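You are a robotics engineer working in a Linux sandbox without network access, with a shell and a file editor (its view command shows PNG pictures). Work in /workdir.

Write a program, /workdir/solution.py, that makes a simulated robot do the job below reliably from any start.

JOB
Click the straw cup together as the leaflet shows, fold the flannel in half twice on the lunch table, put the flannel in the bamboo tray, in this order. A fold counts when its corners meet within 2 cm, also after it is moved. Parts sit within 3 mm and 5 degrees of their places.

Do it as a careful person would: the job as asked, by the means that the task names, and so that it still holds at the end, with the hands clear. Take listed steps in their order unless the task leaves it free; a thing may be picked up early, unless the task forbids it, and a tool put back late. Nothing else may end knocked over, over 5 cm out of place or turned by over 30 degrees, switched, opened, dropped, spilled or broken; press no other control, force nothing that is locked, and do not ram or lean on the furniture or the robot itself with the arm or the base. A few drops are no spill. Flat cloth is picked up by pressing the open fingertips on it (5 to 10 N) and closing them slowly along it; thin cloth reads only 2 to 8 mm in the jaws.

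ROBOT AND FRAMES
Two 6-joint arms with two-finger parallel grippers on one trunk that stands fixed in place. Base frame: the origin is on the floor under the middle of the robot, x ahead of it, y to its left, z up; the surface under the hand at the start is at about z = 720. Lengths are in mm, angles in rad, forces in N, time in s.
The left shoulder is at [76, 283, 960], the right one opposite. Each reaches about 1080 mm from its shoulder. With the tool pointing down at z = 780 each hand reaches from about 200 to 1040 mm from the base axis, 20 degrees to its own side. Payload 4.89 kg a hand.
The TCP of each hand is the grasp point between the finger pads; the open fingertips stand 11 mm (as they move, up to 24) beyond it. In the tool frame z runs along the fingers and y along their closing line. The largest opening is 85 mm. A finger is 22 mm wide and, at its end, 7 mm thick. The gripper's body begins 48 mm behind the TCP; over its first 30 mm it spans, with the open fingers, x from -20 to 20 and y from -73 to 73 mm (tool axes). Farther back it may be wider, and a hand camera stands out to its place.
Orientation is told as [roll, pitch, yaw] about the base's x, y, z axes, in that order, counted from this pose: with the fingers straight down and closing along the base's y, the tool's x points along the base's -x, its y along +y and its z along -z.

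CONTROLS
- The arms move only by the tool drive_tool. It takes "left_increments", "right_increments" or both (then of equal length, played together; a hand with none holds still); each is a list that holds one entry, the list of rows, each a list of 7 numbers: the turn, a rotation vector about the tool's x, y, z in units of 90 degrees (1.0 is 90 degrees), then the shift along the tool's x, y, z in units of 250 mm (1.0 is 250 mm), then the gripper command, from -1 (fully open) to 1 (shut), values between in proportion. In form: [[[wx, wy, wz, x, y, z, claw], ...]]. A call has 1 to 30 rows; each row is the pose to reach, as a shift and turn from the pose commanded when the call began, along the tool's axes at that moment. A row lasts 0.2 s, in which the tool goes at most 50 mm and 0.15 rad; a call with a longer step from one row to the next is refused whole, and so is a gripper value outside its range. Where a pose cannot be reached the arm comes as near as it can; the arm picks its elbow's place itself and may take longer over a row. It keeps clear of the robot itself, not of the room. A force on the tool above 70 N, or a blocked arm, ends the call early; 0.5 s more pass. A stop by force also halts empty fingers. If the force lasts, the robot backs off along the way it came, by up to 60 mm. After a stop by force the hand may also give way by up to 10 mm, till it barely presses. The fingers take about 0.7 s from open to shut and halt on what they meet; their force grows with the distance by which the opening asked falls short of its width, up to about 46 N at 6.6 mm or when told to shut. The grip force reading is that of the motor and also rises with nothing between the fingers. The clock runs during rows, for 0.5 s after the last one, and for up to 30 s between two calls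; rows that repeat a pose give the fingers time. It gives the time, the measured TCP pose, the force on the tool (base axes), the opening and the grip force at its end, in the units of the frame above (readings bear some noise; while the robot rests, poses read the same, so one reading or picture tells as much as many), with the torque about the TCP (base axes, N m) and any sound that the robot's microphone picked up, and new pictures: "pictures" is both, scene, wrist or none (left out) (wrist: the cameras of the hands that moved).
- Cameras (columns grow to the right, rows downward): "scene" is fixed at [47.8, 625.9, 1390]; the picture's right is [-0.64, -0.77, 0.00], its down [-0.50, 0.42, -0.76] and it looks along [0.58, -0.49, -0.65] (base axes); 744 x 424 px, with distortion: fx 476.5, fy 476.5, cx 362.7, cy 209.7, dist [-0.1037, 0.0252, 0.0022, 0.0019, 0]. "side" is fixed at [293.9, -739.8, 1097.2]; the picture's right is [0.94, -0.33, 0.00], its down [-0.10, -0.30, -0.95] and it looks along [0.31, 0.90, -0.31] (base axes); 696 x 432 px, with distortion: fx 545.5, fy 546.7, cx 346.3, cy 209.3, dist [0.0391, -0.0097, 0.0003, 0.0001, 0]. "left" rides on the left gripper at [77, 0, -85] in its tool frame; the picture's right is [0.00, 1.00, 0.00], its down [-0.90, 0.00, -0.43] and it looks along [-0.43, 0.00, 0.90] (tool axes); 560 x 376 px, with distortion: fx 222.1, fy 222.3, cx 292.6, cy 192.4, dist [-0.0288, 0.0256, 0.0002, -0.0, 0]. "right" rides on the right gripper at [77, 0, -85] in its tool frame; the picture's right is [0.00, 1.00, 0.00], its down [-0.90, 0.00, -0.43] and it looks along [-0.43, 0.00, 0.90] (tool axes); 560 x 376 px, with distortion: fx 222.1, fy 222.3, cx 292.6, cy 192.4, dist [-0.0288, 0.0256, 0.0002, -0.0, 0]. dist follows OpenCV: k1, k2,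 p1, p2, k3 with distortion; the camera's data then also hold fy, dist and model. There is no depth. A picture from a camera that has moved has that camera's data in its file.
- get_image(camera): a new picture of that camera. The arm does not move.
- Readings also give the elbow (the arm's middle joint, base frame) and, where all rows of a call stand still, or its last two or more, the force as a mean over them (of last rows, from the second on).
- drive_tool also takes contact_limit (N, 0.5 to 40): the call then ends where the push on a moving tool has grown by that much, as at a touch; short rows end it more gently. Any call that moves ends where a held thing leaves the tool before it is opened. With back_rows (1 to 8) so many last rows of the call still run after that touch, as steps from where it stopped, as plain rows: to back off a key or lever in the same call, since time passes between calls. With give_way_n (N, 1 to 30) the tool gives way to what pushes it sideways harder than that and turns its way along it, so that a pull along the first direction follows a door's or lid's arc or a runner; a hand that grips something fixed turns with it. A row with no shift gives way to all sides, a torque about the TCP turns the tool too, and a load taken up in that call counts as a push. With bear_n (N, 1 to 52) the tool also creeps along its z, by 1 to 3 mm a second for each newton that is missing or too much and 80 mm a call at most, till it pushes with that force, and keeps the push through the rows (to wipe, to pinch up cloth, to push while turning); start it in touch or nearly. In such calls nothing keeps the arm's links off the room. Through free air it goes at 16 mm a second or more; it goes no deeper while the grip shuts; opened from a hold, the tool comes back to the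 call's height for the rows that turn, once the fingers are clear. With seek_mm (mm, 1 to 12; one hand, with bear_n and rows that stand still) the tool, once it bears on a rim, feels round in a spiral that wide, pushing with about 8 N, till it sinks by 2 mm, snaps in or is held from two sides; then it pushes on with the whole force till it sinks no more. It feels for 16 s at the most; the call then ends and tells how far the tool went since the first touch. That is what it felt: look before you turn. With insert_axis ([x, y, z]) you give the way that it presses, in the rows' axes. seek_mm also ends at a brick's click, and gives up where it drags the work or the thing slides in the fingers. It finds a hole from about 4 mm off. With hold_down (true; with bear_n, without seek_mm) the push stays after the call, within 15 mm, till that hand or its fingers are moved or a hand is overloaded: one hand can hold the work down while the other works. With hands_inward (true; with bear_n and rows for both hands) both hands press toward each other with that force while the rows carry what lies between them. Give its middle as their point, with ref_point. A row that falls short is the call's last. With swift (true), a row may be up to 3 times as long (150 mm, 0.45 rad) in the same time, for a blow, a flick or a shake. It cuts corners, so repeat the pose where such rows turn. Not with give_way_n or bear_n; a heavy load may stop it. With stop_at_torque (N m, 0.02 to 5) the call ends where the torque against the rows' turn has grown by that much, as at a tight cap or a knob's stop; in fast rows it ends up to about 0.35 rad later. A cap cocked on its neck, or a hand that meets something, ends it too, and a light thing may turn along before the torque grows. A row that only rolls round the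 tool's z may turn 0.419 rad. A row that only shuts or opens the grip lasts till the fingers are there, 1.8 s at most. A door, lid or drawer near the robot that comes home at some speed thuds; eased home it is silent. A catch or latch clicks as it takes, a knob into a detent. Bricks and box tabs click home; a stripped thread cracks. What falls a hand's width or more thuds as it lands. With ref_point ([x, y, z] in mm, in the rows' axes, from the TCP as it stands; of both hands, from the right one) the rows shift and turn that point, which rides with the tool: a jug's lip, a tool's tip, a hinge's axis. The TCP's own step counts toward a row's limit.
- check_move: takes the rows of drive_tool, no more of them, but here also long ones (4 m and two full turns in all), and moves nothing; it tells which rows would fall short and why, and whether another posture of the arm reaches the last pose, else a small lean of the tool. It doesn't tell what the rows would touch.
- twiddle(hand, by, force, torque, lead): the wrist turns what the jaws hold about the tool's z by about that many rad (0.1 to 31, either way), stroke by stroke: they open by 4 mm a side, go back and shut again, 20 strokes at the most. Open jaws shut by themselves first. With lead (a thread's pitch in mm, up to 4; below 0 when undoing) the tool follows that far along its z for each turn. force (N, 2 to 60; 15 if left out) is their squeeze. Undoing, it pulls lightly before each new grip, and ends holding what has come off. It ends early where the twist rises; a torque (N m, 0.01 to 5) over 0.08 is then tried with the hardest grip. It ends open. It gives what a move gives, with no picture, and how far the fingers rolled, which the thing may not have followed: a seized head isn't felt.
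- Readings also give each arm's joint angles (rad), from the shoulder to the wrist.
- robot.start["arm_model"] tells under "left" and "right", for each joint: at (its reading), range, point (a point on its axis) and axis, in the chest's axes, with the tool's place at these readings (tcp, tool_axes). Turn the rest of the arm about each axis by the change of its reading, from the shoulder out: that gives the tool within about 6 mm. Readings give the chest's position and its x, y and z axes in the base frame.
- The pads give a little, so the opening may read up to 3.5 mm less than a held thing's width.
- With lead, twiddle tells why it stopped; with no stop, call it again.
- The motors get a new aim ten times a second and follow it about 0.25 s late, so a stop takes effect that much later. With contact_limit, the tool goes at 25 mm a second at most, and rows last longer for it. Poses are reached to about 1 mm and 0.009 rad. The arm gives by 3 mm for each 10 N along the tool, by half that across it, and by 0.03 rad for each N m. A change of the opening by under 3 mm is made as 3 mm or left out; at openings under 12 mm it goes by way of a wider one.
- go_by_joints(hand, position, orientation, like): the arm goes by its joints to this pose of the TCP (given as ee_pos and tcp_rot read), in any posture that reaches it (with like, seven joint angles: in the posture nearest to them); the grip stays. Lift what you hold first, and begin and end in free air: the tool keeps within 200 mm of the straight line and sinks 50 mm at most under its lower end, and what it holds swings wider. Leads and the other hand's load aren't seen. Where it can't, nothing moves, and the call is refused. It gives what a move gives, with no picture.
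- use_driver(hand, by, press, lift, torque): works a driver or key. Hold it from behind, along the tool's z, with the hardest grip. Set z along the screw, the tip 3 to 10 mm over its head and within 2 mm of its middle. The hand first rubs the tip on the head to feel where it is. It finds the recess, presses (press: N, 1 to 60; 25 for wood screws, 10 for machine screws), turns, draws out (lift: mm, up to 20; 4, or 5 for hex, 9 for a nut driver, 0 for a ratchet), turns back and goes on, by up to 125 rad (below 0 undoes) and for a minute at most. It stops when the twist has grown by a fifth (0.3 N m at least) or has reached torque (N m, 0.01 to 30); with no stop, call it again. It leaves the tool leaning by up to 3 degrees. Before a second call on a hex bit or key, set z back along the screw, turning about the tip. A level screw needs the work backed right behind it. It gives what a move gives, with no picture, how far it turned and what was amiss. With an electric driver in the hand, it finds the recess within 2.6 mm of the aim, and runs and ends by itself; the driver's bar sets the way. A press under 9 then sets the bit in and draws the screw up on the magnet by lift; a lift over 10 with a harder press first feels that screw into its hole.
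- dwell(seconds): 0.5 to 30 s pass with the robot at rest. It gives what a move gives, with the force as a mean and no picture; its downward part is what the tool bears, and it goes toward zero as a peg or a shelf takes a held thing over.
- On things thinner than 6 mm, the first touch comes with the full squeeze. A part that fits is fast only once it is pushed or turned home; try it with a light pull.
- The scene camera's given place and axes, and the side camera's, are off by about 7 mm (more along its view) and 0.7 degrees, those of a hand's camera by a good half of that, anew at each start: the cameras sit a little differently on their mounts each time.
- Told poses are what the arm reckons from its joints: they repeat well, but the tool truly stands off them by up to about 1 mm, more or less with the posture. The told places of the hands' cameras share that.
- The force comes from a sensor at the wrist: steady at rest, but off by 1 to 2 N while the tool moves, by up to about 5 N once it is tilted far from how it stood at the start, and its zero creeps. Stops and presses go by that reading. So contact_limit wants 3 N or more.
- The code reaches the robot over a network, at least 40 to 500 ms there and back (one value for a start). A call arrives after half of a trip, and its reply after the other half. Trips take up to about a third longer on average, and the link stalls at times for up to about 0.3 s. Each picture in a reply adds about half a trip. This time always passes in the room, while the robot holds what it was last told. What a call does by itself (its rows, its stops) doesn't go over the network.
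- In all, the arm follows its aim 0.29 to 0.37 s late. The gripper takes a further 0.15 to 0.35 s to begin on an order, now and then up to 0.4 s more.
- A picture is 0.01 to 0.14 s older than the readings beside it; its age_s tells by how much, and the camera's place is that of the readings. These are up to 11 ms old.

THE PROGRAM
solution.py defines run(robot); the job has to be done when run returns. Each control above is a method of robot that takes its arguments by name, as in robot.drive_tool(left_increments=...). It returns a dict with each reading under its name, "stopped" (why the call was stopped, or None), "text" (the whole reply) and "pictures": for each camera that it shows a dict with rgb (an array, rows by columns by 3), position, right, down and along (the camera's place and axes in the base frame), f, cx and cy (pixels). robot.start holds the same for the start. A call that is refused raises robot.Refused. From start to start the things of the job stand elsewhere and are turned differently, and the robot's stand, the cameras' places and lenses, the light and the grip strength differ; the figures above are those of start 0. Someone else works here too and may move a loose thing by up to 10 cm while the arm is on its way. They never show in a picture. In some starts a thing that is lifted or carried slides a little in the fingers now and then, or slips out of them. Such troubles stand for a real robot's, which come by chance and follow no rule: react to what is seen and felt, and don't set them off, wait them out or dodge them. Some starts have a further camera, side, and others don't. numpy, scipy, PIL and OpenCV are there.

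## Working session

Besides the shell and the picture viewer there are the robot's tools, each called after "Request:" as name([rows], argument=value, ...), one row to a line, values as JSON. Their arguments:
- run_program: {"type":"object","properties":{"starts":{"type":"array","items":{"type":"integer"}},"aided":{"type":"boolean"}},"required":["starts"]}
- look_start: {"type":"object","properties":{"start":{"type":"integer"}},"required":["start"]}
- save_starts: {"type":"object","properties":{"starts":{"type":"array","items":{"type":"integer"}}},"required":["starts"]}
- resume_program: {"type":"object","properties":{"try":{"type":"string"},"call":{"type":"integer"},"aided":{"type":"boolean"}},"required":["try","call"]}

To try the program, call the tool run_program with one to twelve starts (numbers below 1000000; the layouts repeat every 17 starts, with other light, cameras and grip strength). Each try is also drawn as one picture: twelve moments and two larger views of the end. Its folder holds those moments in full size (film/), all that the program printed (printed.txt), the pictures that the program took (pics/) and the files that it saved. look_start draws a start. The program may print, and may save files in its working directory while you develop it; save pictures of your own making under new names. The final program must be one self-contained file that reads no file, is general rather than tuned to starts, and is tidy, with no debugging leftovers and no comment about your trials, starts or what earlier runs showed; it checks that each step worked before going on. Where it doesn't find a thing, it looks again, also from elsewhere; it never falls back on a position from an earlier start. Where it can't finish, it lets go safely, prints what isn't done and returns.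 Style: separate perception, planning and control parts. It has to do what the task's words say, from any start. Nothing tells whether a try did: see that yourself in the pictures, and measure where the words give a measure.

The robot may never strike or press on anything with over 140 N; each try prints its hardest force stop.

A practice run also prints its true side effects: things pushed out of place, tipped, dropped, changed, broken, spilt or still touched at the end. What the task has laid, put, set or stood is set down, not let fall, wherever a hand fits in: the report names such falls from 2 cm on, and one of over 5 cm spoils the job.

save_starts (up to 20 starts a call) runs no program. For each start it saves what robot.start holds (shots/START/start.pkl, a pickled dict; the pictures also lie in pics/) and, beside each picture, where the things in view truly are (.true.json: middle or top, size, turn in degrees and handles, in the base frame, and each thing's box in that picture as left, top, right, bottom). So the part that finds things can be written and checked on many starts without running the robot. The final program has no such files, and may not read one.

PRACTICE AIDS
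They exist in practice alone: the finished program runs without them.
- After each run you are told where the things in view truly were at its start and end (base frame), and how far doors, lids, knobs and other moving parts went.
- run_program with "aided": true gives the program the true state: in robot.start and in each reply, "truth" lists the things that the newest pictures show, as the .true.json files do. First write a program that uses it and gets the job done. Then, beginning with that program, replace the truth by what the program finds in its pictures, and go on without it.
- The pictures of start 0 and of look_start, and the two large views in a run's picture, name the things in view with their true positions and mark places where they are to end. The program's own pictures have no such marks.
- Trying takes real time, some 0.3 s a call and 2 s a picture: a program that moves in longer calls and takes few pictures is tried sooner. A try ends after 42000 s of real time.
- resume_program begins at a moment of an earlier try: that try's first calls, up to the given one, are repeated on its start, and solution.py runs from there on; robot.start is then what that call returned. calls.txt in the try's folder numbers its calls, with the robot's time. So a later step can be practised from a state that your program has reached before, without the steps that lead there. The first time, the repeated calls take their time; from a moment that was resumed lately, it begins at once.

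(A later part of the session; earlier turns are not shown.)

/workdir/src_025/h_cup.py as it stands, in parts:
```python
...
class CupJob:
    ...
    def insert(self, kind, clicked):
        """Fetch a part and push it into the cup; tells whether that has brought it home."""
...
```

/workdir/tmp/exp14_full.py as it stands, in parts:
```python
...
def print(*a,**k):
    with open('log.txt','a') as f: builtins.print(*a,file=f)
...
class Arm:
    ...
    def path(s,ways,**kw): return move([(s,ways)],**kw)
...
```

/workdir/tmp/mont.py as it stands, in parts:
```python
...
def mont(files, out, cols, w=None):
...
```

Request:
run_program(starts=[119,120,121,122,124,126,130,131,132,133,134,135], aided=true)

```text
start 119: the program ran to its end; ended at 246 s after 98 calls; force stops 0; side effects: none; picture: runs/027_start119/film.png
truly, at the start (base frame, mm): two-handled cup holder middle [649.0, -45.0, 756.0], turned -11.0 degrees; white cup liner middle [646.0, -169.0, 773.0], turned -93.0 degrees; purple name band middle [639.0, -264.0, 735.0], turned -93.0 degrees; blue straw middle [644.0, -342.0, 790.0], turned -93.0 degrees; yellow cup lid middle [556.0, -168.0, 742.0], turned -93.0 degrees; pink mouthpiece middle [548.0, -252.0, 743.0], turned -93.0 degrees; green straw cover middle [549.0, -322.0, 762.0], turned -93.0 degrees; flannel middle [595.0, 195.0, 738.0], its own corners [[499.0, 207.0, 723.0], [582.0, 133.0, 723.0], [771.0, 226.0, 723.0], [561.0, 301.0, 725.0]], 38% lying open; lunch table top [750.0, 100.0, 720.0], turned 180.0 degrees; cloth tray top [519.0, 421.0, 725.0], turned -70.0 degrees; bamboo tray middle [519.0, 421.0, 729.0], turned -70.0 degrees; cup parts board middle [598.0, -245.0, 742.0], turned -93.0 degrees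; straw cup leaflet middle [914.0, 163.0, 853.0], turned -75.0 degrees
truly, at the end (base frame, mm): two-handled cup holder middle [447.0, -428.0, 756.0], turned -90.0 degrees; white cup liner middle [646.0, -169.0, 773.0], turned -93.0 degrees; purple name band middle [639.0, -264.0, 735.0], turned -93.0 degrees; blue straw middle [644.0, -342.0, 790.0], turned -93.0 degrees; yellow cup lid middle [556.0, -168.0, 742.0], turned -93.0 degrees; pink mouthpiece middle [548.0, -252.0, 743.0], turned -93.0 degrees; green straw cover middle [549.0, -322.0, 762.0], turned -93.0 degrees; flannel middle [521.0, 417.0, 737.0], its own corners [[556.0, 498.0, 728.0], [554.0, 504.0, 750.0], [552.0, 509.0, 736.0], [562.0, 498.0, 733.0]], 27% lying open; lunch table top [750.0, 100.0, 720.0], turned 180.0 degrees; cloth tray top [519.0, 421.0, 725.0], turned -70.0 degrees; bamboo tray middle [519.0, 421.0, 729.0], turned -70.0 degrees; cup parts board middle [598.0, -245.0, 742.0], turned -93.0 degrees; straw cup leaflet middle [914.0, 163.0, 853.0], turned -75.0 degrees

start 120: the program ran to its end; ended at 231 s after 97 calls; force stops 0; side effects: none; picture: runs/027_start120/film.png
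truly, at the start (base frame, mm): two-handled cup holder middle [673.0, -20.0, 756.0], turned 111.0 degrees; white cup liner middle [690.0, -167.0, 773.0], turned -90.0 degrees; purple name band middle [687.0, -263.0, 735.0], turned -90.0 degrees; blue straw middle [695.0, -340.0, 790.0], turned -90.0 degrees; yellow cup lid middle [600.0, -170.0, 742.0], turned -90.0 degrees; pink mouthpiece middle [595.0, -255.0, 743.0], turned -90.0 degrees; green straw cover middle [600.0, -325.0, 762.0], turned -90.0 degrees; flannel middle [645.0, 195.0, 738.0], its own corners [[549.0, 207.0, 723.0], [632.0, 133.0, 723.0], [821.0, 226.0, 723.0], [611.0, 301.0, 725.0]], 38% lying open; lunch table top [800.0, 100.0, 720.0], turned 180.0 degrees; cloth tray top [665.0, 436.0, 725.0], turned -86.0 degrees; bamboo tray middle [665.0, 436.0, 729.0], turned -86.0 degrees; cup parts board middle [645.0, -245.0, 742.0], turned -90.0 degrees; straw cup leaflet middle [968.0, 19.0, 853.0], turned -102.0 degrees
truly, at the end (base frame, mm): two-handled cup holder middle [497.0, -414.0, 756.0], turned 91.0 degrees; white cup liner middle [690.0, -168.0, 773.0], turned -90.0 degrees; purple name band middle [687.0, -264.0, 735.0], turned -90.0 degrees; blue straw middle [696.0, -341.0, 790.0], turned -90.0 degrees; yellow cup lid middle [600.0, -171.0, 742.0], turned -90.0 degrees; pink mouthpiece middle [595.0, -256.0, 743.0], turned -90.0 degrees; green straw cover middle [601.0, -326.0, 762.0], turned -90.0 degrees; flannel middle [657.0, 429.0, 737.0], its own corners [[698.0, 473.0, 728.0], [708.0, 517.0, 733.0], [721.0, 518.0, 728.0], [725.0, 492.0, 728.0]], 30% lying open; lunch table top [800.0, 100.0, 720.0], turned 180.0 degrees; cloth tray top [665.0, 436.0, 725.0], turned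 -86.0 degrees; bamboo tray middle [665.0, 436.0, 729.0], turned -86.0 degrees; cup parts board middle [645.0, -246.0, 742.0], turned -90.0 degrees

start 121: the program ran to its end; ended at 231 s after 98 calls; force stops 0; side effects: none; picture: runs/027_start121/film.png
truly, at the start (base frame, mm): two-handled cup holder middle [623.0, -55.0, 756.0], turned -2.0 degrees; white cup liner middle [590.0, -217.0, 773.0], turned -90.0 degrees; purple name band middle [587.0, -313.0, 735.0], turned -90.0 degrees; blue straw middle [595.0, -390.0, 790.0], turned -90.0 degrees; yellow cup lid middle [500.0, -220.0, 742.0], turned -90.0 degrees; pink mouthpiece middle [495.0, -305.0, 743.0], turned -90.0 degrees; green straw cover middle [500.0, -375.0, 762.0], turned -90.0 degrees; flannel middle [545.0, 143.0, 740.0], its own corners [[450.0, 157.0, 723.0], [532.0, 83.0, 723.0], [719.0, 176.0, 723.0], [507.0, 241.0, 757.0]], 35% lying open; lunch table top [700.0, 50.0, 720.0], turned 180.0 degrees; cloth tray top [563.0, 322.0, 725.0], turned -93.0 degrees; bamboo tray middle [563.0, 322.0, 729.0], turned -93.0 degrees; cup parts board middle [545.0, -295.0, 742.0], turned -90.0 degrees; straw cup leaflet middle [868.0, 147.0, 853.0], turned -104.0 degrees
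truly, at the end (base frame, mm): two-handled cup holder middle [397.0, -470.0, 756.0], turned -90.0 degrees; white cup liner middle [590.0, -217.0, 773.0], turned -90.0 degrees; purple name band middle [587.0, -313.0, 735.0], turned -90.0 degrees; blue straw middle [595.0, -390.0, 790.0], turned -90.0 degrees; yellow cup lid middle [500.0, -220.0, 742.0], turned -90.0 degrees; pink mouthpiece middle [495.0, -305.0, 743.0], turned -90.0 degrees; green straw cover middle [500.0, -375.0, 762.0], turned -90.0 degrees; flannel middle [563.0, 316.0, 737.0], its own corners [[637.0, 373.0, 728.0], [621.0, 392.0, 735.0], [633.0, 375.0, 738.0], [637.0, 371.0, 734.0]], 28% lying open; lunch table top [700.0, 50.0, 720.0], turned 180.0 degrees; cloth tray top [563.0, 322.0, 725.0], turned -93.0 degrees; bamboo tray middle [563.0, 322.0, 729.0], turned -93.0 degrees; cup parts board middle [545.0, -295.0, 742.0], turned -90.0 degrees; straw cup leaflet middle [868.0, 147.0, 853.0], turned -104.0 degrees

start 122: the program ran to its end; ended at 230 s after 98 calls; force stops 0; side effects: none; picture: runs/027_start122/film.png
truly, at the start (base frame, mm): two-handled cup holder middle [764.0, -62.0, 756.0], turned -139.0 degrees; white cup liner middle [761.0, -222.0, 773.0], turned -95.0 degrees; purple name band middle [750.0, -317.0, 735.0], turned -95.0 degrees; blue straw middle [752.0, -395.0, 790.0], turned -95.0 degrees; yellow cup lid middle [671.0, -218.0, 742.0], turned -95.0 degrees; pink mouthpiece middle [659.0, -302.0, 743.0], turned -95.0 degrees; green straw cover middle [658.0, -372.0, 762.0], turned -95.0 degrees; flannel middle [695.0, 145.0, 738.0], its own corners [[599.0, 157.0, 723.0], [682.0, 83.0, 723.0], [871.0, 176.0, 723.0], [661.0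, 251.0, 725.0]], 38% lying open; lunch table top [850.0, 50.0, 720.0], turned 180.0 degrees; cloth tray top [612.0, 354.0, 725.0], turned -65.0 degrees; cup parts board middle [710.0, -296.0, 742.0], turned -95.0 degrees; bamboo tray middle [612.0, 354.0, 729.0], turned -65.0 degrees
truly, at the end (base frame, mm): two-handled cup holder middle [547.0, -478.0, 756.0], turned -90.0 degrees; white cup liner middle [761.0, -222.0, 773.0], turned -95.0 degrees; purple name band middle [750.0, -317.0, 735.0], turned -95.0 degrees; blue straw middle [752.0, -395.0, 790.0], turned -95.0 degrees; yellow cup lid middle [671.0, -218.0, 742.0], turned -95.0 degrees; pink mouthpiece middle [659.0, -302.0, 743.0], turned -95.0 degrees; green straw cover middle [658.0, -372.0, 762.0], turned -95.0 degrees; flannel middle [609.0, 351.0, 737.0], its own corners [[631.0, 437.0, 728.0], [622.0, 444.0, 735.0], [633.0, 441.0, 733.0], [639.0, 434.0, 730.0]], 28% lying open; lunch table top [850.0, 50.0, 720.0], turned 180.0 degrees; cloth tray top [612.0, 354.0, 725.0], turned -65.0 degrees; bamboo tray middle [612.0, 354.0, 729.0], turned -65.0 degrees; cup parts board middle [710.0, -296.0, 742.0], turned -95.0 degrees

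start 124: the program ran to its end; ended at 381 s after 143 calls; force stops 0; side effects: face cloth is still touched; picture: runs/027_start124/film.png
truly, at the start (base frame, mm): two-handled cup holder middle [703.0, -32.0, 756.0], turned 85.0 degrees; white cup liner middle [746.0, -168.0, 773.0], turned -94.0 degrees; purple name band middle [736.0, -263.0, 735.0], turned -94.0 degrees; blue straw middle [739.0, -341.0, 790.0], turned -94.0 degrees; yellow cup lid middle [656.0, -165.0, 742.0], turned -94.0 degrees; pink mouthpiece middle [645.0, -249.0, 743.0], turned -94.0 degrees; green straw cover middle [645.0, -319.0, 762.0], turned -94.0 degrees; flannel middle [696.0, 194.0, 739.0], its own corners [[600.0, 207.0, 723.0], [682.0, 133.0, 723.0], [871.0, 224.0, 723.0], [663.0, 288.0, 757.0]], 36% lying open; lunch table top [850.0, 100.0, 720.0], turned 180.0 degrees; cloth tray top [705.0, 381.0, 725.0], turned -86.0 degrees; cup parts board middle [696.0, -243.0, 742.0], turned -94.0 degrees; bamboo tray middle [705.0, 381.0, 729.0], turned -86.0 degrees
truly, at the end (base frame, mm): two-handled cup holder middle [547.0, -420.0, 756.0], turned 90.0 degrees; white cup liner middle [746.0, -168.0, 773.0], turned -94.0 degrees; purple name band middle [736.0, -263.0, 735.0], turned -94.0 degrees; blue straw middle [739.0, -341.0, 790.0], turned -94.0 degrees; yellow cup lid middle [656.0, -165.0, 742.0], turned -94.0 degrees; pink mouthpiece middle [645.0, -249.0, 743.0], turned -94.0 degrees; green straw cover middle [645.0, -319.0, 762.0], turned -94.0 degrees; flannel middle [639.0, 50.0, 727.0], its own corners [[595.0, 199.0, 723.0], [598.0, -94.0, 723.0], [583.0, -67.0, 741.0], [575.0, 159.0, 730.0]], 53% lying open; lunch table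 top [850.0, 100.0, 720.0], turned 180.0 degrees; cloth tray top [705.0, 381.0, 725.0], turned -86.0 degrees; cup parts board middle [696.0, -243.0, 742.0], turned -94.0 degrees; bamboo tray middle [705.0, 381.0, 729.0], turned -86.0 degrees; straw cup leaflet middle [1004.0, 74.0, 853.0], turned -103.0 degrees

start 126: the program ran to its end; ended at 235 s after 98 calls; force stops 0; side effects: none; picture: runs/027_start126/film.png
truly, at the start (base frame, mm): two-handled cup holder middle [690.0, -163.0, 756.0], turned 174.0 degrees; white cup liner middle [690.0, -317.0, 773.0], turned -90.0 degrees; purple name band middle [731.0, -418.0, 734.0], turned -90.0 degrees; blue straw middle [695.0, -490.0, 790.0], turned -90.0 degrees; yellow cup lid middle [600.0, -320.0, 742.0], turned -90.0 degrees; pink mouthpiece middle [755.0, -325.0, 728.0], turned -67.0 degrees; green straw cover middle [600.0, -475.0, 762.0], turned -90.0 degrees; flannel middle [646.0, 38.0, 741.0], its own corners [[523.0, 43.0, 729.0], [632.0, -13.0, 723.0], [795.0, 11.0, 724.0], [627.0, 156.0, 728.0]], 34% lying open; lunch table top [800.0, -50.0, 720.0], turned 180.0 degrees; cloth tray top [647.0, 211.0, 725.0], turned -79.0 degrees; cup parts board middle [645.0, -395.0, 742.0], turned -90.0 degrees; bamboo tray middle [647.0, 211.0, 729.0], turned -79.0 degrees
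truly, at the end (base frame, mm): two-handled cup holder middle [498.0, -566.0, 756.0], turned 90.0 degrees; white cup liner middle [695.0, -332.0, 773.0], turned -84.0 degrees; purple name band middle [731.0, -418.0, 734.0], turned -90.0 degrees; blue straw middle [695.0, -490.0, 790.0], turned -90.0 degrees; yellow cup lid middle [600.0, -320.0, 742.0], turned -90.0 degrees; pink mouthpiece middle [755.0, -325.0, 728.0], turned -67.0 degrees; green straw cover middle [600.0, -475.0, 762.0], turned -90.0 degrees; flannel middle [650.0, 207.0, 738.0], its own corners [[687.0, 292.0, 728.0], [686.0, 286.0, 749.0], [664.0, 296.0, 730.0], [702.0, 290.0, 728.0]], 28% lying open; lunch table top [800.0, -50.0, 720.0], turned 180.0 degrees; cloth tray top [647.0, 211.0, 725.0], turned -79.0 degrees; bamboo tray middle [647.0, 211.0, 729.0], turned -79.0 degrees; cup parts board middle [645.0, -395.0, 742.0], turned -90.0 degrees; straw cup leaflet middle [975.0, -120.0, 853.0], turned -103.0 degrees

start 130: the program ran to its end; ended at 237 s after 97 calls; force stops 0; side effects: none; picture: runs/027_start130/film.png
truly, at the start (base frame, mm): two-handled cup holder middle [714.0, -121.0, 756.0], turned 93.0 degrees; white cup liner middle [740.0, -267.0, 773.0], turned -90.0 degrees; purple name band middle [737.0, -363.0, 735.0], turned -90.0 degrees; blue straw middle [745.0, -440.0, 790.0], turned -90.0 degrees; yellow cup lid middle [650.0, -270.0, 742.0], turned -90.0 degrees; pink mouthpiece middle [645.0, -355.0, 743.0], turned -90.0 degrees; green straw cover middle [650.0, -425.0, 762.0], turned -90.0 degrees; flannel middle [695.0, 95.0, 738.0], its own corners [[599.0, 107.0, 723.0], [682.0, 33.0, 723.0], [871.0, 126.0, 723.0], [661.0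, 201.0, 725.0]], 38% lying open; lunch table top [850.0, 0.0, 720.0], turned 180.0 degrees; cloth tray top [718.0, 350.0, 725.0], turned -112.0 degrees; cup parts board middle [695.0, -345.0, 742.0], turned -90.0 degrees; bamboo tray middle [718.0, 350.0, 729.0], turned -112.0 degrees
truly, at the end (base frame, mm): two-handled cup holder middle [547.0, -522.0, 756.0], turned 90.0 degrees; white cup liner middle [740.0, -267.0, 773.0], turned -90.0 degrees; purple name band middle [737.0, -363.0, 735.0], turned -90.0 degrees; blue straw middle [745.0, -440.0, 790.0], turned -90.0 degrees; yellow cup lid middle [650.0, -270.0, 742.0], turned -90.0 degrees; pink mouthpiece middle [645.0, -355.0, 743.0], turned -90.0 degrees; green straw cover middle [650.0, -425.0, 762.0], turned -90.0 degrees; flannel middle [706.0, 345.0, 739.0], its own corners [[687.0, 433.0, 728.0], [678.0, 433.0, 746.0], [683.0, 440.0, 738.0], [687.0, 432.0, 734.0]], 26% lying open; lunch table top [850.0, 0.0, 720.0], turned 180.0 degrees; cloth tray top [718.0, 350.0, 725.0], turned -112.0 degrees; bamboo tray middle [718.0, 350.0, 729.0], turned -112.0 degrees; cup parts board middle [695.0, -345.0, 742.0], turned -90.0 degrees; straw cup leaflet middle [1015.0, -1.0, 853.0], turned -80.0 degrees

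start 131: the program ran to its end; ended at 223 s after 98 calls; force stops 0; side effects: none; picture: runs/027_start131/film.png
truly, at the start (base frame, mm): two-handled cup holder middle [682.0, 9.0, 756.0], turned -168.0 degrees; white cup liner middle [690.0, -117.0, 773.0], turned -90.0 degrees; purple name band middle [687.0, -213.0, 735.0], turned -90.0 degrees; blue straw middle [695.0, -290.0, 790.0], turned -90.0 degrees; yellow cup lid middle [600.0, -120.0, 742.0], turned -90.0 degrees; pink mouthpiece middle [595.0, -205.0, 743.0], turned -90.0 degrees; green straw cover middle [600.0, -275.0, 762.0], turned -90.0 degrees; flannel middle [645.0, 245.0, 740.0], its own corners [[550.0, 258.0, 723.0], [632.0, 183.0, 723.0], [820.0, 278.0, 723.0], [613.0, 352.0, 741.0]], 37% lying open; lunch table top [800.0, 150.0, 720.0], turned 180.0 degrees; cloth tray top [576.0, 444.0, 725.0], turned -111.0 degrees; bamboo tray middle [576.0, 444.0, 729.0], turned -111.0 degrees; cup parts board middle [645.0, -195.0, 742.0], turned -90.0 degrees
truly, at the end (base frame, mm): two-handled cup holder middle [497.0, -369.0, 756.0], turned -90.0 degrees; white cup liner middle [690.0, -117.0, 773.0], turned -90.0 degrees; purple name band middle [687.0, -213.0, 735.0], turned -90.0 degrees; blue straw middle [695.0, -290.0, 790.0], turned -90.0 degrees; yellow cup lid middle [600.0, -120.0, 742.0], turned -90.0 degrees; pink mouthpiece middle [595.0, -205.0, 743.0], turned -90.0 degrees; green straw cover middle [600.0, -275.0, 762.0], turned -90.0 degrees; flannel middle [569.0, 445.0, 737.0], its own corners [[542.0, 533.0, 728.0], [530.0, 530.0, 743.0], [555.0, 537.0, 734.0], [546.0, 534.0, 733.0]], 27% lying open; lunch table top [800.0, 150.0,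 720.0], turned 180.0 degrees; cloth tray top [576.0, 444.0, 725.0], turned -111.0 degrees; bamboo tray middle [576.0, 444.0, 729.0], turned -111.0 degrees; cup parts board middle [645.0, -195.0, 742.0], turned -90.0 degrees; straw cup leaflet middle [982.0, 232.0, 853.0], turned -81.0 degrees

start 132: the program ran to its end; ended at 290 s after 118 calls; force stops 0; side effects: none; picture: runs/027_start132/film.png
truly, at the start (base frame, mm): two-handled cup holder middle [603.0, -72.0, 756.0], turned 84.0 degrees; white cup liner middle [640.0, -217.0, 773.0], turned -90.0 degrees; purple name band middle [637.0, -313.0, 735.0], turned -90.0 degrees; blue straw middle [645.0, -390.0, 790.0], turned -90.0 degrees; yellow cup lid middle [550.0, -220.0, 742.0], turned -90.0 degrees; pink mouthpiece middle [545.0, -305.0, 743.0], turned -90.0 degrees; green straw cover middle [550.0, -375.0, 762.0], turned -90.0 degrees; flannel middle [595.0, 145.0, 738.0], its own corners [[499.0, 157.0, 723.0], [582.0, 83.0, 723.0], [771.0, 176.0, 723.0], [561.0, 251.0, 725.0]], 38% lying open; lunch table top [750.0, 50.0, 720.0], turned 180.0 degrees; cloth tray top [535.0, 386.0, 725.0], turned -96.0 degrees; cup parts board middle [595.0, -295.0, 742.0], turned -90.0 degrees; bamboo tray middle [535.0, 386.0, 729.0], turned -96.0 degrees
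truly, at the end (base frame, mm): two-handled cup holder middle [447.0, -466.0, 756.0], turned 90.0 degrees; white cup liner middle [640.0, -217.0, 773.0], turned -90.0 degrees; purple name band middle [637.0, -313.0, 735.0], turned -90.0 degrees; blue straw middle [645.0, -390.0, 790.0], turned -90.0 degrees; yellow cup lid middle [550.0, -220.0, 742.0], turned -90.0 degrees; pink mouthpiece middle [545.0, -305.0, 743.0], turned -90.0 degrees; green straw cover middle [550.0, -375.0, 762.0], turned -90.0 degrees; flannel middle [534.0, 384.0, 738.0], its own corners [[606.0, 444.0, 728.0], [596.0, 457.0, 738.0], [592.0, 450.0, 738.0], [605.0, 441.0, 734.0]], 27% lying open; lunch table top [750.0, 50.0, 720.0], turned 180.0 degrees; cloth tray top [535.0, 386.0, 725.0], turned -96.0 degrees; bamboo tray middle [535.0, 386.0, 729.0], turned -96.0 degrees; cup parts board middle [595.0, -295.0, 742.0], turned -90.0 degrees

start 133: the program ran to its end; ended at 277 s after 134 calls; force stops 0; side effects: none; picture: runs/027_start133/film.png
truly, at the start (base frame, mm): two-handled cup holder middle [623.0, -136.0, 756.0], turned 17.0 degrees; white cup liner middle [640.0, -267.0, 773.0], turned -90.0 degrees; purple name band middle [637.0, -363.0, 735.0], turned -90.0 degrees; blue straw middle [645.0, -440.0, 790.0], turned -90.0 degrees; yellow cup lid middle [550.0, -270.0, 742.0], turned -90.0 degrees; pink mouthpiece middle [699.0, -269.0, 728.0], turned -23.0 degrees; green straw cover middle [550.0, -425.0, 762.0], turned -90.0 degrees; flannel middle [596.0, 94.0, 739.0], its own corners [[500.0, 107.0, 723.0], [582.0, 33.0, 723.0], [770.0, 128.0, 723.0], [566.0, 200.0, 724.0]], 36% lying open; lunch table top [750.0, 0.0, 720.0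], turned -180.0 degrees; cloth tray top [584.0, 307.0, 725.0], turned -105.0 degrees; bamboo tray middle [584.0, 307.0, 729.0], turned -105.0 degrees; straw cup leaflet middle [914.0, 86.0, 853.0], turned -83.0 degrees; cup parts board middle [595.0, -345.0, 742.0], turned -90.0 degrees
truly, at the end (base frame, mm): two-handled cup holder middle [448.0, -520.0, 756.0], turned 90.0 degrees; white cup liner middle [640.0, -267.0, 773.0], turned -90.0 degrees; purple name band middle [637.0, -363.0, 735.0], turned -90.0 degrees; blue straw middle [645.0, -440.0, 790.0], turned -90.0 degrees; yellow cup lid middle [550.0, -270.0, 742.0], turned -90.0 degrees; pink mouthpiece middle [699.0, -269.0, 728.0], turned -23.0 degrees; green straw cover middle [550.0, -425.0, 762.0], turned -90.0 degrees; flannel middle [571.0, 287.0, 740.0], its own corners [[470.0, 225.0, 723.0], [637.0, 364.0, 773.0], [658.0, 368.0, 728.0], [664.0, 348.0, 728.0]], 33% lying open; lunch table top [750.0, 0.0, 720.0], turned -180.0 degrees; cloth tray top [583.0, 306.0, 725.0], turned -105.0 degrees; bamboo tray middle [583.0, 306.0, 729.0], turned -105.0 degrees; cup parts board middle [595.0, -345.0, 742.0], turned -90.0 degrees; straw cup leaflet middle [914.0, 86.0, 853.0], turned -83.0 degrees
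Not done: put the flannel in the tray (the outer finger does not get down to the table).

start 134: the program ran to its end; ended at 233 s after 99 calls; force stops 0; side effects: none; picture: runs/027_start134/film.png
truly, at the start (base frame, mm): two-handled cup holder middle [709.0, -54.0, 756.0], turned 176.0 degrees; white cup liner middle [690.0, -167.0, 773.0], turned -90.0 degrees; purple name band middle [687.0, -263.0, 735.0], turned -90.0 degrees; blue straw middle [695.0, -340.0, 790.0], turned -90.0 degrees; yellow cup lid middle [600.0, -170.0, 742.0], turned -90.0 degrees; pink mouthpiece middle [595.0, -255.0, 743.0], turned -90.0 degrees; green straw cover middle [600.0, -325.0, 762.0], turned -90.0 degrees; flannel middle [645.0, 195.0, 739.0], its own corners [[550.0, 207.0, 723.0], [632.0, 133.0, 723.0], [819.0, 223.0, 723.0], [607.0, 297.0, 740.0]], 36% lying open; lunch table top [800.0, 100.0, 720.0], turned 180.0 degrees; cloth tray top [599.0, 415.0, 725.0], turned -111.0 degrees; cup parts board middle [645.0, -245.0, 742.0], turned -90.0 degrees; bamboo tray middle [599.0, 415.0, 729.0], turned -111.0 degrees; straw cup leaflet middle [974.0, 219.0, 853.0], turned -77.0 degrees
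truly, at the end (base frame, mm): two-handled cup holder middle [496.0, -425.0, 756.0], turned 90.0 degrees; white cup liner middle [690.0, -167.0, 773.0], turned -90.0 degrees; purple name band middle [687.0, -263.0, 735.0], turned -90.0 degrees; blue straw middle [695.0, -340.0, 790.0], turned -90.0 degrees; yellow cup lid middle [600.0, -170.0, 742.0], turned -90.0 degrees; pink mouthpiece middle [595.0, -255.0, 743.0], turned -90.0 degrees; green straw cover middle [600.0, -325.0, 762.0], turned -90.0 degrees; flannel middle [600.0, 415.0, 737.0], its own corners [[573.0, 505.0, 728.0], [569.0, 499.0, 746.0], [579.0, 512.0, 738.0], [578.0, 504.0, 733.0]], 27% lying open; lunch table top [800.0, 100.0, 720.0], turned 180.0 degrees; cloth tray top [599.0, 415.0, 725.0], turned -111.0 degrees; bamboo tray middle [599.0, 415.0, 729.0], turned -111.0 degrees; cup parts board middle [645.0, -245.0, 742.0], turned -90.0 degrees; straw cup leaflet middle [974.0, 219.0, 853.0], turned -77.0 degrees

start 135: the program ran to its end; ended at 257 s after 98 calls; force stops 0; side effects: none; picture: runs/027_start135/film.png
truly, at the start (base frame, mm): two-handled cup holder middle [776.0, -101.0, 756.0], turned -129.0 degrees; white cup liner middle [755.0, -272.0, 773.0], turned -96.0 degrees; purple name band middle [742.0, -367.0, 735.0], turned -96.0 degrees; blue straw middle [742.0, -445.0, 790.0], turned -96.0 degrees; yellow cup lid middle [665.0, -265.0, 742.0], turned -96.0 degrees; pink mouthpiece middle [651.0, -349.0, 743.0], turned -96.0 degrees; green straw cover middle [649.0, -419.0, 762.0], turned -96.0 degrees; flannel middle [695.0, 95.0, 738.0], its own corners [[599.0, 107.0, 723.0], [682.0, 33.0, 723.0], [871.0, 126.0, 723.0],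 [661.0, 201.0, 725.0]], 38% lying open; lunch table top [850.0, 0.0, 720.0], turned 180.0 degrees; cloth tray top [654.0, 338.0, 725.0], turned -57.0 degrees; cup parts board middle [702.0, -345.0, 742.0], turned -96.0 degrees; bamboo tray middle [654.0, 338.0, 729.0], turned -57.0 degrees
truly, at the end (base frame, mm): two-handled cup holder middle [547.0, -531.0, 756.0], turned -90.0 degrees; white cup liner middle [755.0, -272.0, 773.0], turned -96.0 degrees; purple name band middle [742.0, -367.0, 735.0], turned -96.0 degrees; blue straw middle [742.0, -445.0, 790.0], turned -96.0 degrees; yellow cup lid middle [665.0, -265.0, 742.0], turned -96.0 degrees; pink mouthpiece middle [651.0, -349.0, 743.0], turned -96.0 degrees; green straw cover middle [649.0, -419.0, 762.0], turned -96.0 degrees; flannel middle [656.0, 334.0, 738.0], its own corners [[675.0, 428.0, 728.0], [657.0, 428.0, 742.0], [655.0, 420.0, 739.0], [674.0, 430.0, 737.0]], 28% lying open; lunch table top [850.0, 0.0, 720.0], turned 180.0 degrees; cloth tray top [654.0, 338.0, 725.0], turned -57.0 degrees; bamboo tray middle [654.0, 338.0, 729.0], turned -57.0 degrees; cup parts board middle [702.0, -345.0, 742.0], turned -96.0 degrees
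```

```bash
cd /workdir; python3 tmp/fs2.py 027 | cut -c1-330
```

```text
027_start119 0DRAG_LIFT:35,LEAN:35 
   spread: (0.38 t55) (0.4 t50) f4/-0 g3.5 f4/-1 g6.4 (0.99 t10 [294,295,296,299]r7) (0.99 t10 [294,295,296,299]r7) 
   fold_o: f4/0 f4/-0 g4.5 g-2,14 s6,20 t22 [301,148,298,142]r11 
   fold_a: f8/-0 g6.7 MAX 10 [[-2,6],[3,3],[-7,0]] z[3,8,11,31] t35 [148,139,143,148]r6 
   put_in: f14/-1 g10.9 MAX 15 [[-2,6],[12,1],[6,0]] z[8,13,16,30] t37 [148,157,150,148]r7
027_start120 1DRAG_LIFT:60,LEAN:35 
   spread: (0.38 t55) (0.41 t50) f4/-1 g3.6 f4/-0 g4.7 (0.99 t10 [287,290,292,296]r7) (0.99 t10 [287,290,292,296]r7) 
   fold_o: f4/0 f5/-0 g3.9 g0,11 s1,21 t24 [292,142,294,141]r9 
   fold_a: f7/2 g8.1 MAX 10 [[0,2],[10,0],[7,-3]] z[3,8,11,25] t37 [147,143,151,150]r20 
   put_in: f14/-1 g10.4 MAX 51 [[16,29],[42,28],[43,15]] z[8,8,8,13] t35 [147,161,167,166]r21
027_start121 2DRAG_LIFT:35,LEAN:25 
   spread: (0.35 t54) (0.41 t49) f4/-0 g3.5 f4/-0 g5.9 (1.0 t14 [296,300,300,300]r8) (1.0 t14 [296,300,300,300]r8) 
   fold_o: f5/-0 f5/-0 g3.5 g-5,-2 s-8,25 t29 [295,144,303,147]r7 
   fold_a: f8/-0 g7.4 MAX 9 [[-2,-3],[2,-7],[7,-6]] z[3,10,14,25] t37 [141,159,154,150]r8 
   put_in: f13/-1 g11.7 MAX 26 [[-2,0],[2,-4],[18,-17]] z[8,14,18,15] t40 [156,151,159,149]r14
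027_start122 3DRAG_LIFT:60,LEAN:35 
   spread: (0.38 t55) (0.41 t49) f4/-0 g3.9 f4/-1 g6.9 (0.99 t14 [295,297,300,303]r11) (0.99 t14 [295,297,300,303]r11) 
   fold_o: f4/-1 f5/-0 g3.7 g-7,-4 s2,23 t22 [296,148,305,147]r7 
   fold_a: f7/-2 g7.1 MAX 14 [[-7,1],[-11,-4],[3,-8]] z[3,8,14,22] t36 [149,158,147,145]r8 
   put_in: f13/-1 g11.3 MAX 20 [[-7,5],[2,4],[11,-4]] z[8,10,13,15] t39 [151,155,157,152]r15
027_start124 5DRAG_LIFT:35,LEAN:35 
   spread: (0.36 t55) (0.4 t50) f4/-0 g4.0 f3/-1 g4.3 (1.0 t11 [296,299,300,302]r11) (1.0 t11 [296,299,300,302]r11) 
   fold_o: f4/-1 f5/0 g3.6 g-7,-4 s-5,22 t27 [295,145,305,146]r6 
   fold_a: !!ft hand does not reach !!ft hand does not reach 
   spread: (0.52 t22) f7/-0 g5.9 f7/-1 g6.5 (0.56 t21) !!nnel does not lie flat 
   spread: (0.56 t21) (0.56 t21) f7/-0 g4.9 f6/-1 g4.9 (0.59 t19) !!nnel does not lie flat 
   spread: (0.59 t19) (0.57 t23) f5/-1 g3.6 f5/-1 !!!! CAP
027_start126 7DRAG_LIFT:60,LEAN:25 
   spread: (0.34 t56) (0.36 t52) f9/0 g3.8 f4/0 g6.1 (0.98 t13 [290,289,286,295]r11) (0.98 t13 [290,289,286,295]r11) 
   fold_o: f4/0 f5/0 g4.5 g-8,15 s7,30 t22 [302,151,296,140]r12 
   fold_a: f7/0 g6.7 MAX 27 [[-8,6],[1,-19],[-14,-3]] z[3,8,12,22] t37 [149,141,146,144]r12 
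   put_in: f15/1 g12.5 MAX 38 [[-8,13],[13,-20],[-5,-3]] z[8,8,10,29] t40 [142,153,152,157]r22
027_start130 11DRAG_LIFT:35,LEAN:35 
   spread: (0.38 t55) (0.41 t48) f4/-0 g5.4 f4/-1 g7.1 (0.99 t20 [297,297,301,304]r7) (0.99 t20 [297,297,301,304]r7) 
   fold_o: f4/-0 f4/-0 g4.4 g0,13 s2,17 t23 [297,147,302,147]r9 
   fold_a: f6/-0 g6.8 MAX 6 [[0,2],[4,2],[0,-3]] z[3,9,13,29] t38 [153,147,143,147]r11 
   put_in: f14/-1 g11.2 MAX 9 [[-1,-1],[7,4],[8,-5]] z[8,14,18,26] t44 [161,149,155,153]r6
027_start131 12DRAG_LIFT:60,LEAN:35 
   spread: (0.37 t55) (0.41 t51) f4/-0 g4.0 f4/-1 g6.5 (1.0 t11 [296,294,298,300]r6) (1.0 t11 [296,294,298,300]r6) 
   fold_o: f4/-1 f5/-0 g4.0 g-3,4 s0,14 t23 [294,144,300,146]r13 
   fold_a: f7/-0 g9.5 MAX 19 [[-1,1],[-1,7],[5,-11]] z[3,10,16,24] t35 [158,147,148,148]r8 
   put_in: f14/-1 g12.0 MAX 26 [[-3,3],[-9,10],[9,-8]] z[8,13,14,23] t39 [156,145,153,153]r19
027_start132 13DRAG_LIFT:35,LEAN:25 
   spread: (0.38 t55) (0.41 t50) f4/-1 g4.0 f4/-0 g6.1 (1.0 t11 [297,304,300,301]r7) (1.0 t11 [297,304,300,301]r7) 
   fold_o: f5/-0 f4/-1 g3.6 g-3,1 s-2,25 t25 [297,149,307,147]r5 
   fold_a: f7/-1 g7.2 MAX 15 [[-3,-3],[6,-14],[9,-11]] z[3,9,14,26] t37 [147,159,143,152]r9 
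   put_in: f13/-1 g12.0 MAX 18 [[-3,-1],[6,-14],[13,-10]] z[8,14,18,18] t39 [166,155,160,146]r12
027_start133 14DRAG_LIFT:60,LEAN:35 
   spread: (0.36 t55) (0.37 t55) f5/-0 g4.0 f4/-0 g5.2 (1.0 t12 [294,294,296,299]r6) (1.0 t12 [294,294,296,299]r6) 
   fold_o: f5/0 f4/-0 g3.5 g-2,15 s8,16 t23 [301,148,298,144]r10 
   fold_a: f7/0 g6.8 MAX 8 [[-2,8],[1,8],[-6,5]] z[3,7,12,26] t41 [152,141,140,143]r5 
   put_in: f14/-0 g12.0 MAX 237 [[118,197],[138,193],[133,172]] z[3,8,8,56] t56 [204,220,173,129]r37 f16/4 f16/4 f28/14 !! get down to the table 
   put_in: f16/4 f16/4 f28/13 !! get down to the table
027_start134 15DRAG_LIFT:35,LEAN:35 
   spread: (0.36 t55) (0.4 t53) f5/0 g4.0 f4/-1 g6.5 (1.0 t12 [292,302,301,299]r6) (1.0 t12 [292,302,301,299]r6) 
   fold_o: f4/-0 f6/0 g3.7 g-6,9 s-1,11 t21 [290,149,305,145]r5 
   fold_a: f7/-1 g8.7 MAX 16 [[-5,0],[-1,5],[0,-11]] z[3,9,15,26] t31 [159,149,147,146]r7 
   put_in: f13/-1 g12.7 MAX 16 [[-5,2],[-2,9],[1,-7]] z[8,13,18,26] t33 [155,140,149,144]r7
027_start135 16DRAG_LIFT:60,LEAN:25 
   spread: (0.38 t55) (0.42 t49) f4/-1 g3.5 f4/-1 g7.0 (1.0 t12 [300,304,302,301]r9) (1.0 t12 [300,304,302,301]r9) 
   fold_o: f4/-1 f4/-1 g3.2 g-3,0 s-7,21 t23 [296,149,308,146]r4 
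   fold_a: f7/-1 g6.7 MAX 21 [[-1,-7],[3,-21],[5,-12]] z[3,10,14,23] t38 [148,164,147,150]r9 
   put_in: f14/-1 g10.9 MAX 22 [[2,0],[6,-21],[11,-14]] z[8,17,19,22] t38 [156,145,155,153]r14
```

```bash
cd /workdir; ls runs/027_start121/pics | grep png | tr '\n' ' '; cat tmp/mont.py; cat tmp/fs5.py
```

```text
000_left.png 000_right.png 000_scene.png 000_side.png 002_right.png 003_right.png 005_right.png 006_right.png 010_right.png 019_right.png 020_right.png 021_right.png 024_left.png 031_left.png 033_left.png 062_right.png 077_left.png 077_right.png 080_left.png 080_right.png 081_left.png 081_right.png 083_left.png 083_right.png 087_right.png 098_left.png 100_left.png 102_left.png 103_left.png 107_right.png 109_left.png 120_left.png 120_scene.png 121_left.png 121_scene.png 122_left.png 122_scene.png 123_left.png 125_left.png 126_left.png import sys, cv2, numpy as np
def mont(files, out, cols, w=None):
    ims=[cv2.imread(f) if isinstance(f,str) else f for f in files]
    ims=[i for i in ims if i is not None]
    W=w or max(i.shape[1] for i in ims)
    ims=[cv2.resize(i,(W,int(i.shape[0]*W/i.shape[1])),interpolation=cv2.INTER_AREA if W<i.shape[1] else cv2.INTER_CUBIC) for i in ims]
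    H=max(i.shape[0] for i in ims)
    rows=(len(ims)+cols-1)//cols
    M=np.zeros((rows*H,cols*W,3),np.uint8)
    for k,i in enumerate(ims):
        M[(k//cols)*H:(k//cols)*H+i.shape[0],(k%cols)*W:(k%cols+1)*W]=i
    cv2.imwrite(out,M)
if __name__=='__main__':
    mont(sys.argv[4:],sys.argv[1],int(sys.argv[2]),int(sys.argv[3]) or None)
import sys,glob,re,numpy as np
get=lambda l: np.array(eval(re.search(r'\[\[.*?\]\]',l)[0]))
f=lambda v: str(np.round(v).astype(int).tolist()).replace(' ','')
for b in sys.argv[1:]:
  for d in sorted(glob.glob(f'/workdir/runs/{b}_start*')):
    L=open(d+'/log.txt').read().split('\n'); stage=None; tcp={}; gap={}; print(d[-12:],re.sub(r"[{}' ]","",L[0]))
    for l in L:
        m=re.match(r'>> (spread|fold_once|fold_again|put_in_tray)',l)
        if m:
            stage=m[1]
            if stage=='fold_once':
                c0=C.mean(0); idx=[int(np.argmax((C-c0)@v)) for v in ([-1,1,0],[-1,-1,0],[1,-1,0],[1,1,0])]
            if stage!='spread': C0=C[idx]
        m=re.match(r'   [\d.]+ ([lr]) n.*?> (\[.*?\]).* g([\d.]+)/',l)
        if m: tcp[m[1]]=np.array(eval(m[2])); gap[m[1]]=m[3]
        if l.startswith('   CLOTH'):
            C=get(l); tag=l.split()[1]
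            if stage=='fold_once':
                D=C[idx]
                if tag!='seen': ref=dict(tcp)
                if tag=='over': over=dict(tcp)
                if tag in('opened','seen'): ref=over
                print(f'   1 {tag:7s} near {f((D-C0)[:2,:2]):20s} L {f(D[3]-ref["l"]*[1,1,0]):14s} g{gap["l"]:5s} R {f(D[2]-ref["r"]*[1,1,0]):14s} g{gap["r"]}')
            if stage=='fold_again':
                D=C[idx]; ref=tcp['l']
                if tag=='over': over=ref
                if tag in('opened','seen'): ref=over
                print(f'   2 {tag:7s} left {f((D-C0)[[0,3],:2]):20s} 3rd {f(D[2]-ref*[1,1,0]):14s} top {f(D[1]-ref*[1,1,0]):14s} g{gap["l"]}')
```

```bash
cd /workdir; python3 - <<'E'
import glob,cv2,numpy as np,sys
sys.path.insert(0,'tmp'); from mont import mont
ims=[]
for s in (119,121,126,131,132,135):
    fs=sorted(glob.glob(f'runs/027_start{s}/pics/*_right.png'))
    im=cv2.imread(fs[-1]); print(s,fs[-1])
    ims.append(cv2.resize(im[95:275,200:420],None,fx=2.4,fy=2.4,interpolation=cv2.INTER_CUBIC))
mont(ims,'tmp/m.png',3)
E
python3 tmp/fs5.py 027 | grep -v "   2 \|half" | cut -c1-110
```

```text
119 runs/027_start119/pics/107_right.png
121 runs/027_start121/pics/107_right.png
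126 runs/027_start126/pics/106_right.png
131 runs/027_start131/pics/107_right.png
132 runs/027_start132/pics/130_right.png
135 runs/027_start135/pics/107_right.png
027_start119 VAR0DRAG_LIFT:35,FIRST_FOLD_LEAN:35
   1 held    near [[5,0],[4,2]]        L [2,-2,27]      g4.5   R [-2,1,15]      g4.5
   1 over    near [[0,1],[6,1]]        L [1,-9,34]      g4.0   R [14,8,22]      g4.0
   1 opened  near [[0,1],[6,1]]        L [-2,-4,43]     g42.4  R [12,8,43]      g41.9
   1 seen    near [[0,0],[6,1]]        L [-17,15,9]     g85.1  R [-16,-13,18]   g85.1
027_start120 VAR1DRAG_LIFT:60,FIRST_FOLD_LEAN:35
   1 held    near [[9,0],[5,2]]        L [3,-3,25]      g3.9   R [-2,2,16]      g3.9
   1 over    near [[3,0],[7,1]]        L [1,-9,33]      g3.9   R [13,7,23]      g3.1
   1 opened  near [[2,0],[7,1]]        L [-4,-4,44]     g42.4  R [13,-5,45]     g41.6
   1 seen    near [[2,0],[7,1]]        L [-20,13,10]    g84.8  R [-13,-15,18]   g85.3
027_start121 VAR2DRAG_LIFT:35,FIRST_FOLD_LEAN:25
   1 held    near [[4,-1],[3,0]]       L [3,-6,17]      g3.5   R [-4,-1,18]     g3.5
   1 over    near [[2,-1],[3,0]]       L [1,-12,24]     g3.1   R [8,3,26]       g3.1
   1 opened  near [[2,-1],[3,0]]       L [5,-18,31]     g42.5  R [11,3,27]      g42.1
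   1 seen    near [[2,-1],[3,0]]       L [-14,1,21]     g85.0  R [-4,-9,18]     g85.0
027_start122 VAR3DRAG_LIFT:60,FIRST_FOLD_LEAN:35
   1 held    near [[4,0],[0,1]]        L [2,-2,36]      g3.7   R [-1,2,20]      g3.7
   1 over    near [[0,1],[0,0]]        L [1,-2,40]      g3.2   R [8,7,26]       g3.2
   1 opened  near [[0,1],[0,0]]        L [1,-6,35]      g42.3  R [8,6,27]       g42.3
   1 seen    near [[0,1],[0,0]]        L [-11,6,8]      g84.9  R [1,-12,14]     g85.1
027_start124 VAR5DRAG_LIFT:35,FIRST_FOLD_LEAN:35
   1 held    near [[7,1],[1,1]]        L [1,-3,17]      g4.0   R [-1,1,19]      g3.6
   1 over    near [[6,1],[1,1]]        L [6,-12,26]     g4.0   R [8,7,26]       g3.2
   1 opened  near [[6,1],[1,1]]        L [10,-18,32]    g41.9  R [14,-3,30]     g41.9
   1 seen    near [[6,1],[1,1]]        L [-8,1,19]      g85.1  R [3,-12,19]     g85.1
027_start126 VAR7DRAG_LIFT:60,FIRST_FOLD_LEAN:25
   1 held    near [[7,-4],[11,-6]]     L [3,-4,27]      g4.5   R [1,4,16]       g4.5
   1 over    near [[-1,-5],[11,-6]]    L [-2,-8,34]     g4.5   R [5,11,24]      g4.5
   1 opened  near [[-1,-5],[11,-6]]    L [-1,-6,42]     g41.9  R [16,7,40]      g42.2
   1 seen    near [[-1,-5],[11,-6]]    L [-18,17,10]    g85.1  R [-20,-13,18]   g85.1
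027_start130 VAR11DRAG_LIFT:35,FIRST_FOLD_LEAN:35
   1 held    near [[4,-1],[5,0]]       L [2,-2,39]      g3.1   R [0,2,16]       g4.4
   1 over    near [[4,-1],[5,-1]]      L [-4,-3,43]     g2.7   R [8,10,24]      g3.7
   1 opened  near [[4,-1],[5,-1]]      L [1,-6,40]      g42.2  R [2,6,40]       g42.2
   1 seen    near [[3,-1],[5,-1]]      L [-12,10,9]     g85.3  R [-12,-14,12]   g85.3
027_start131 VAR12DRAG_LIFT:60,FIRST_FOLD_LEAN:35
   1 held    near [[4,-1],[1,2]]       L [1,-3,24]      g4.5   R [-2,2,17]      g4.0
   1 over    near [[4,-1],[1,2]]       L [5,-8,31]      g4.0   R [8,9,26]       g3.5
   1 opened  near [[4,-1],[1,2]]       L [4,-14,40]     g42.0  R [9,-10,39]     g41.5
   1 seen    near [[4,-1],[1,2]]       L [-14,6,16]     g85.2  R [-9,-17,10]    g85.2
027_start132 VAR13DRAG_LIFT:35,FIRST_FOLD_LEAN:25
   1 held    near [[3,-2],[3,2]]       L [2,-4,33]      g3.2   R [-4,0,19]      g3.6
   1 over    near [[1,-1],[3,1]]       L [-2,-5,39]     g3.2   R [9,3,26]       g3.2
   1 opened  near [[1,-2],[3,1]]       L [-2,-7,34]     g42.4  R [13,0,31]      g42.4
   1 seen    near [[1,-2],[3,1]]       L [-15,6,9]      g85.1  R [-5,-9,13]     g85.1
027_start133 VAR14DRAG_LIFT:60,FIRST_FOLD_LEAN:35
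   1 held    near [[6,-1],[4,1]]       L [1,-2,26]      g4.5   R [1,3,17]       g3.5
   1 over    near [[4,-1],[4,1]]       L [2,-8,33]      g4.5   R [6,11,26]      g3.5
   1 opened  near [[3,-1],[4,1]]       L [0,-5,43]      g42.5  R [4,-8,47]      g42.0
   1 seen    near [[3,-1],[4,1]]       L [-17,14,9]     g85.2  R [-16,-17,10]   g85.2
027_start134 VAR15DRAG_LIFT:35,FIRST_FOLD_LEAN:35
   1 held    near [[5,-1],[4,-1]]      L [-1,0,31]      g3.7   R [3,4,24]       g3.7
   1 over    near [[5,-1],[4,-1]]      L [4,-3,36]      g2.8   R [1,10,32]      g3.7
   1 opened  near [[5,-1],[4,-2]]      L [2,-6,34]      g41.5  R [6,-27,37]     g42.5
   1 seen    near [[5,-1],[4,-2]]      L [-9,6,9]       g85.2  R [-9,-25,10]    g84.9
027_start135 VAR16DRAG_LIFT:60,FIRST_FOLD_LEAN:25
   1 held    near [[4,-1],[2,0]]       L [4,-4,32]      g3.5   R [-5,-1,18]     g3.2
   1 over    near [[3,-1],[2,0]]       L [-4,-6,39]     g3.2   R [8,4,27]       g3.2
   1 opened  near [[3,-1],[2,0]]       L [-2,-13,29]    g42.2  R [12,-1,31]     g42.2
   1 seen    near [[3,-1],[2,0]]       L [-14,0,11]     g85.1  R [-4,-10,10]    g85.1
```

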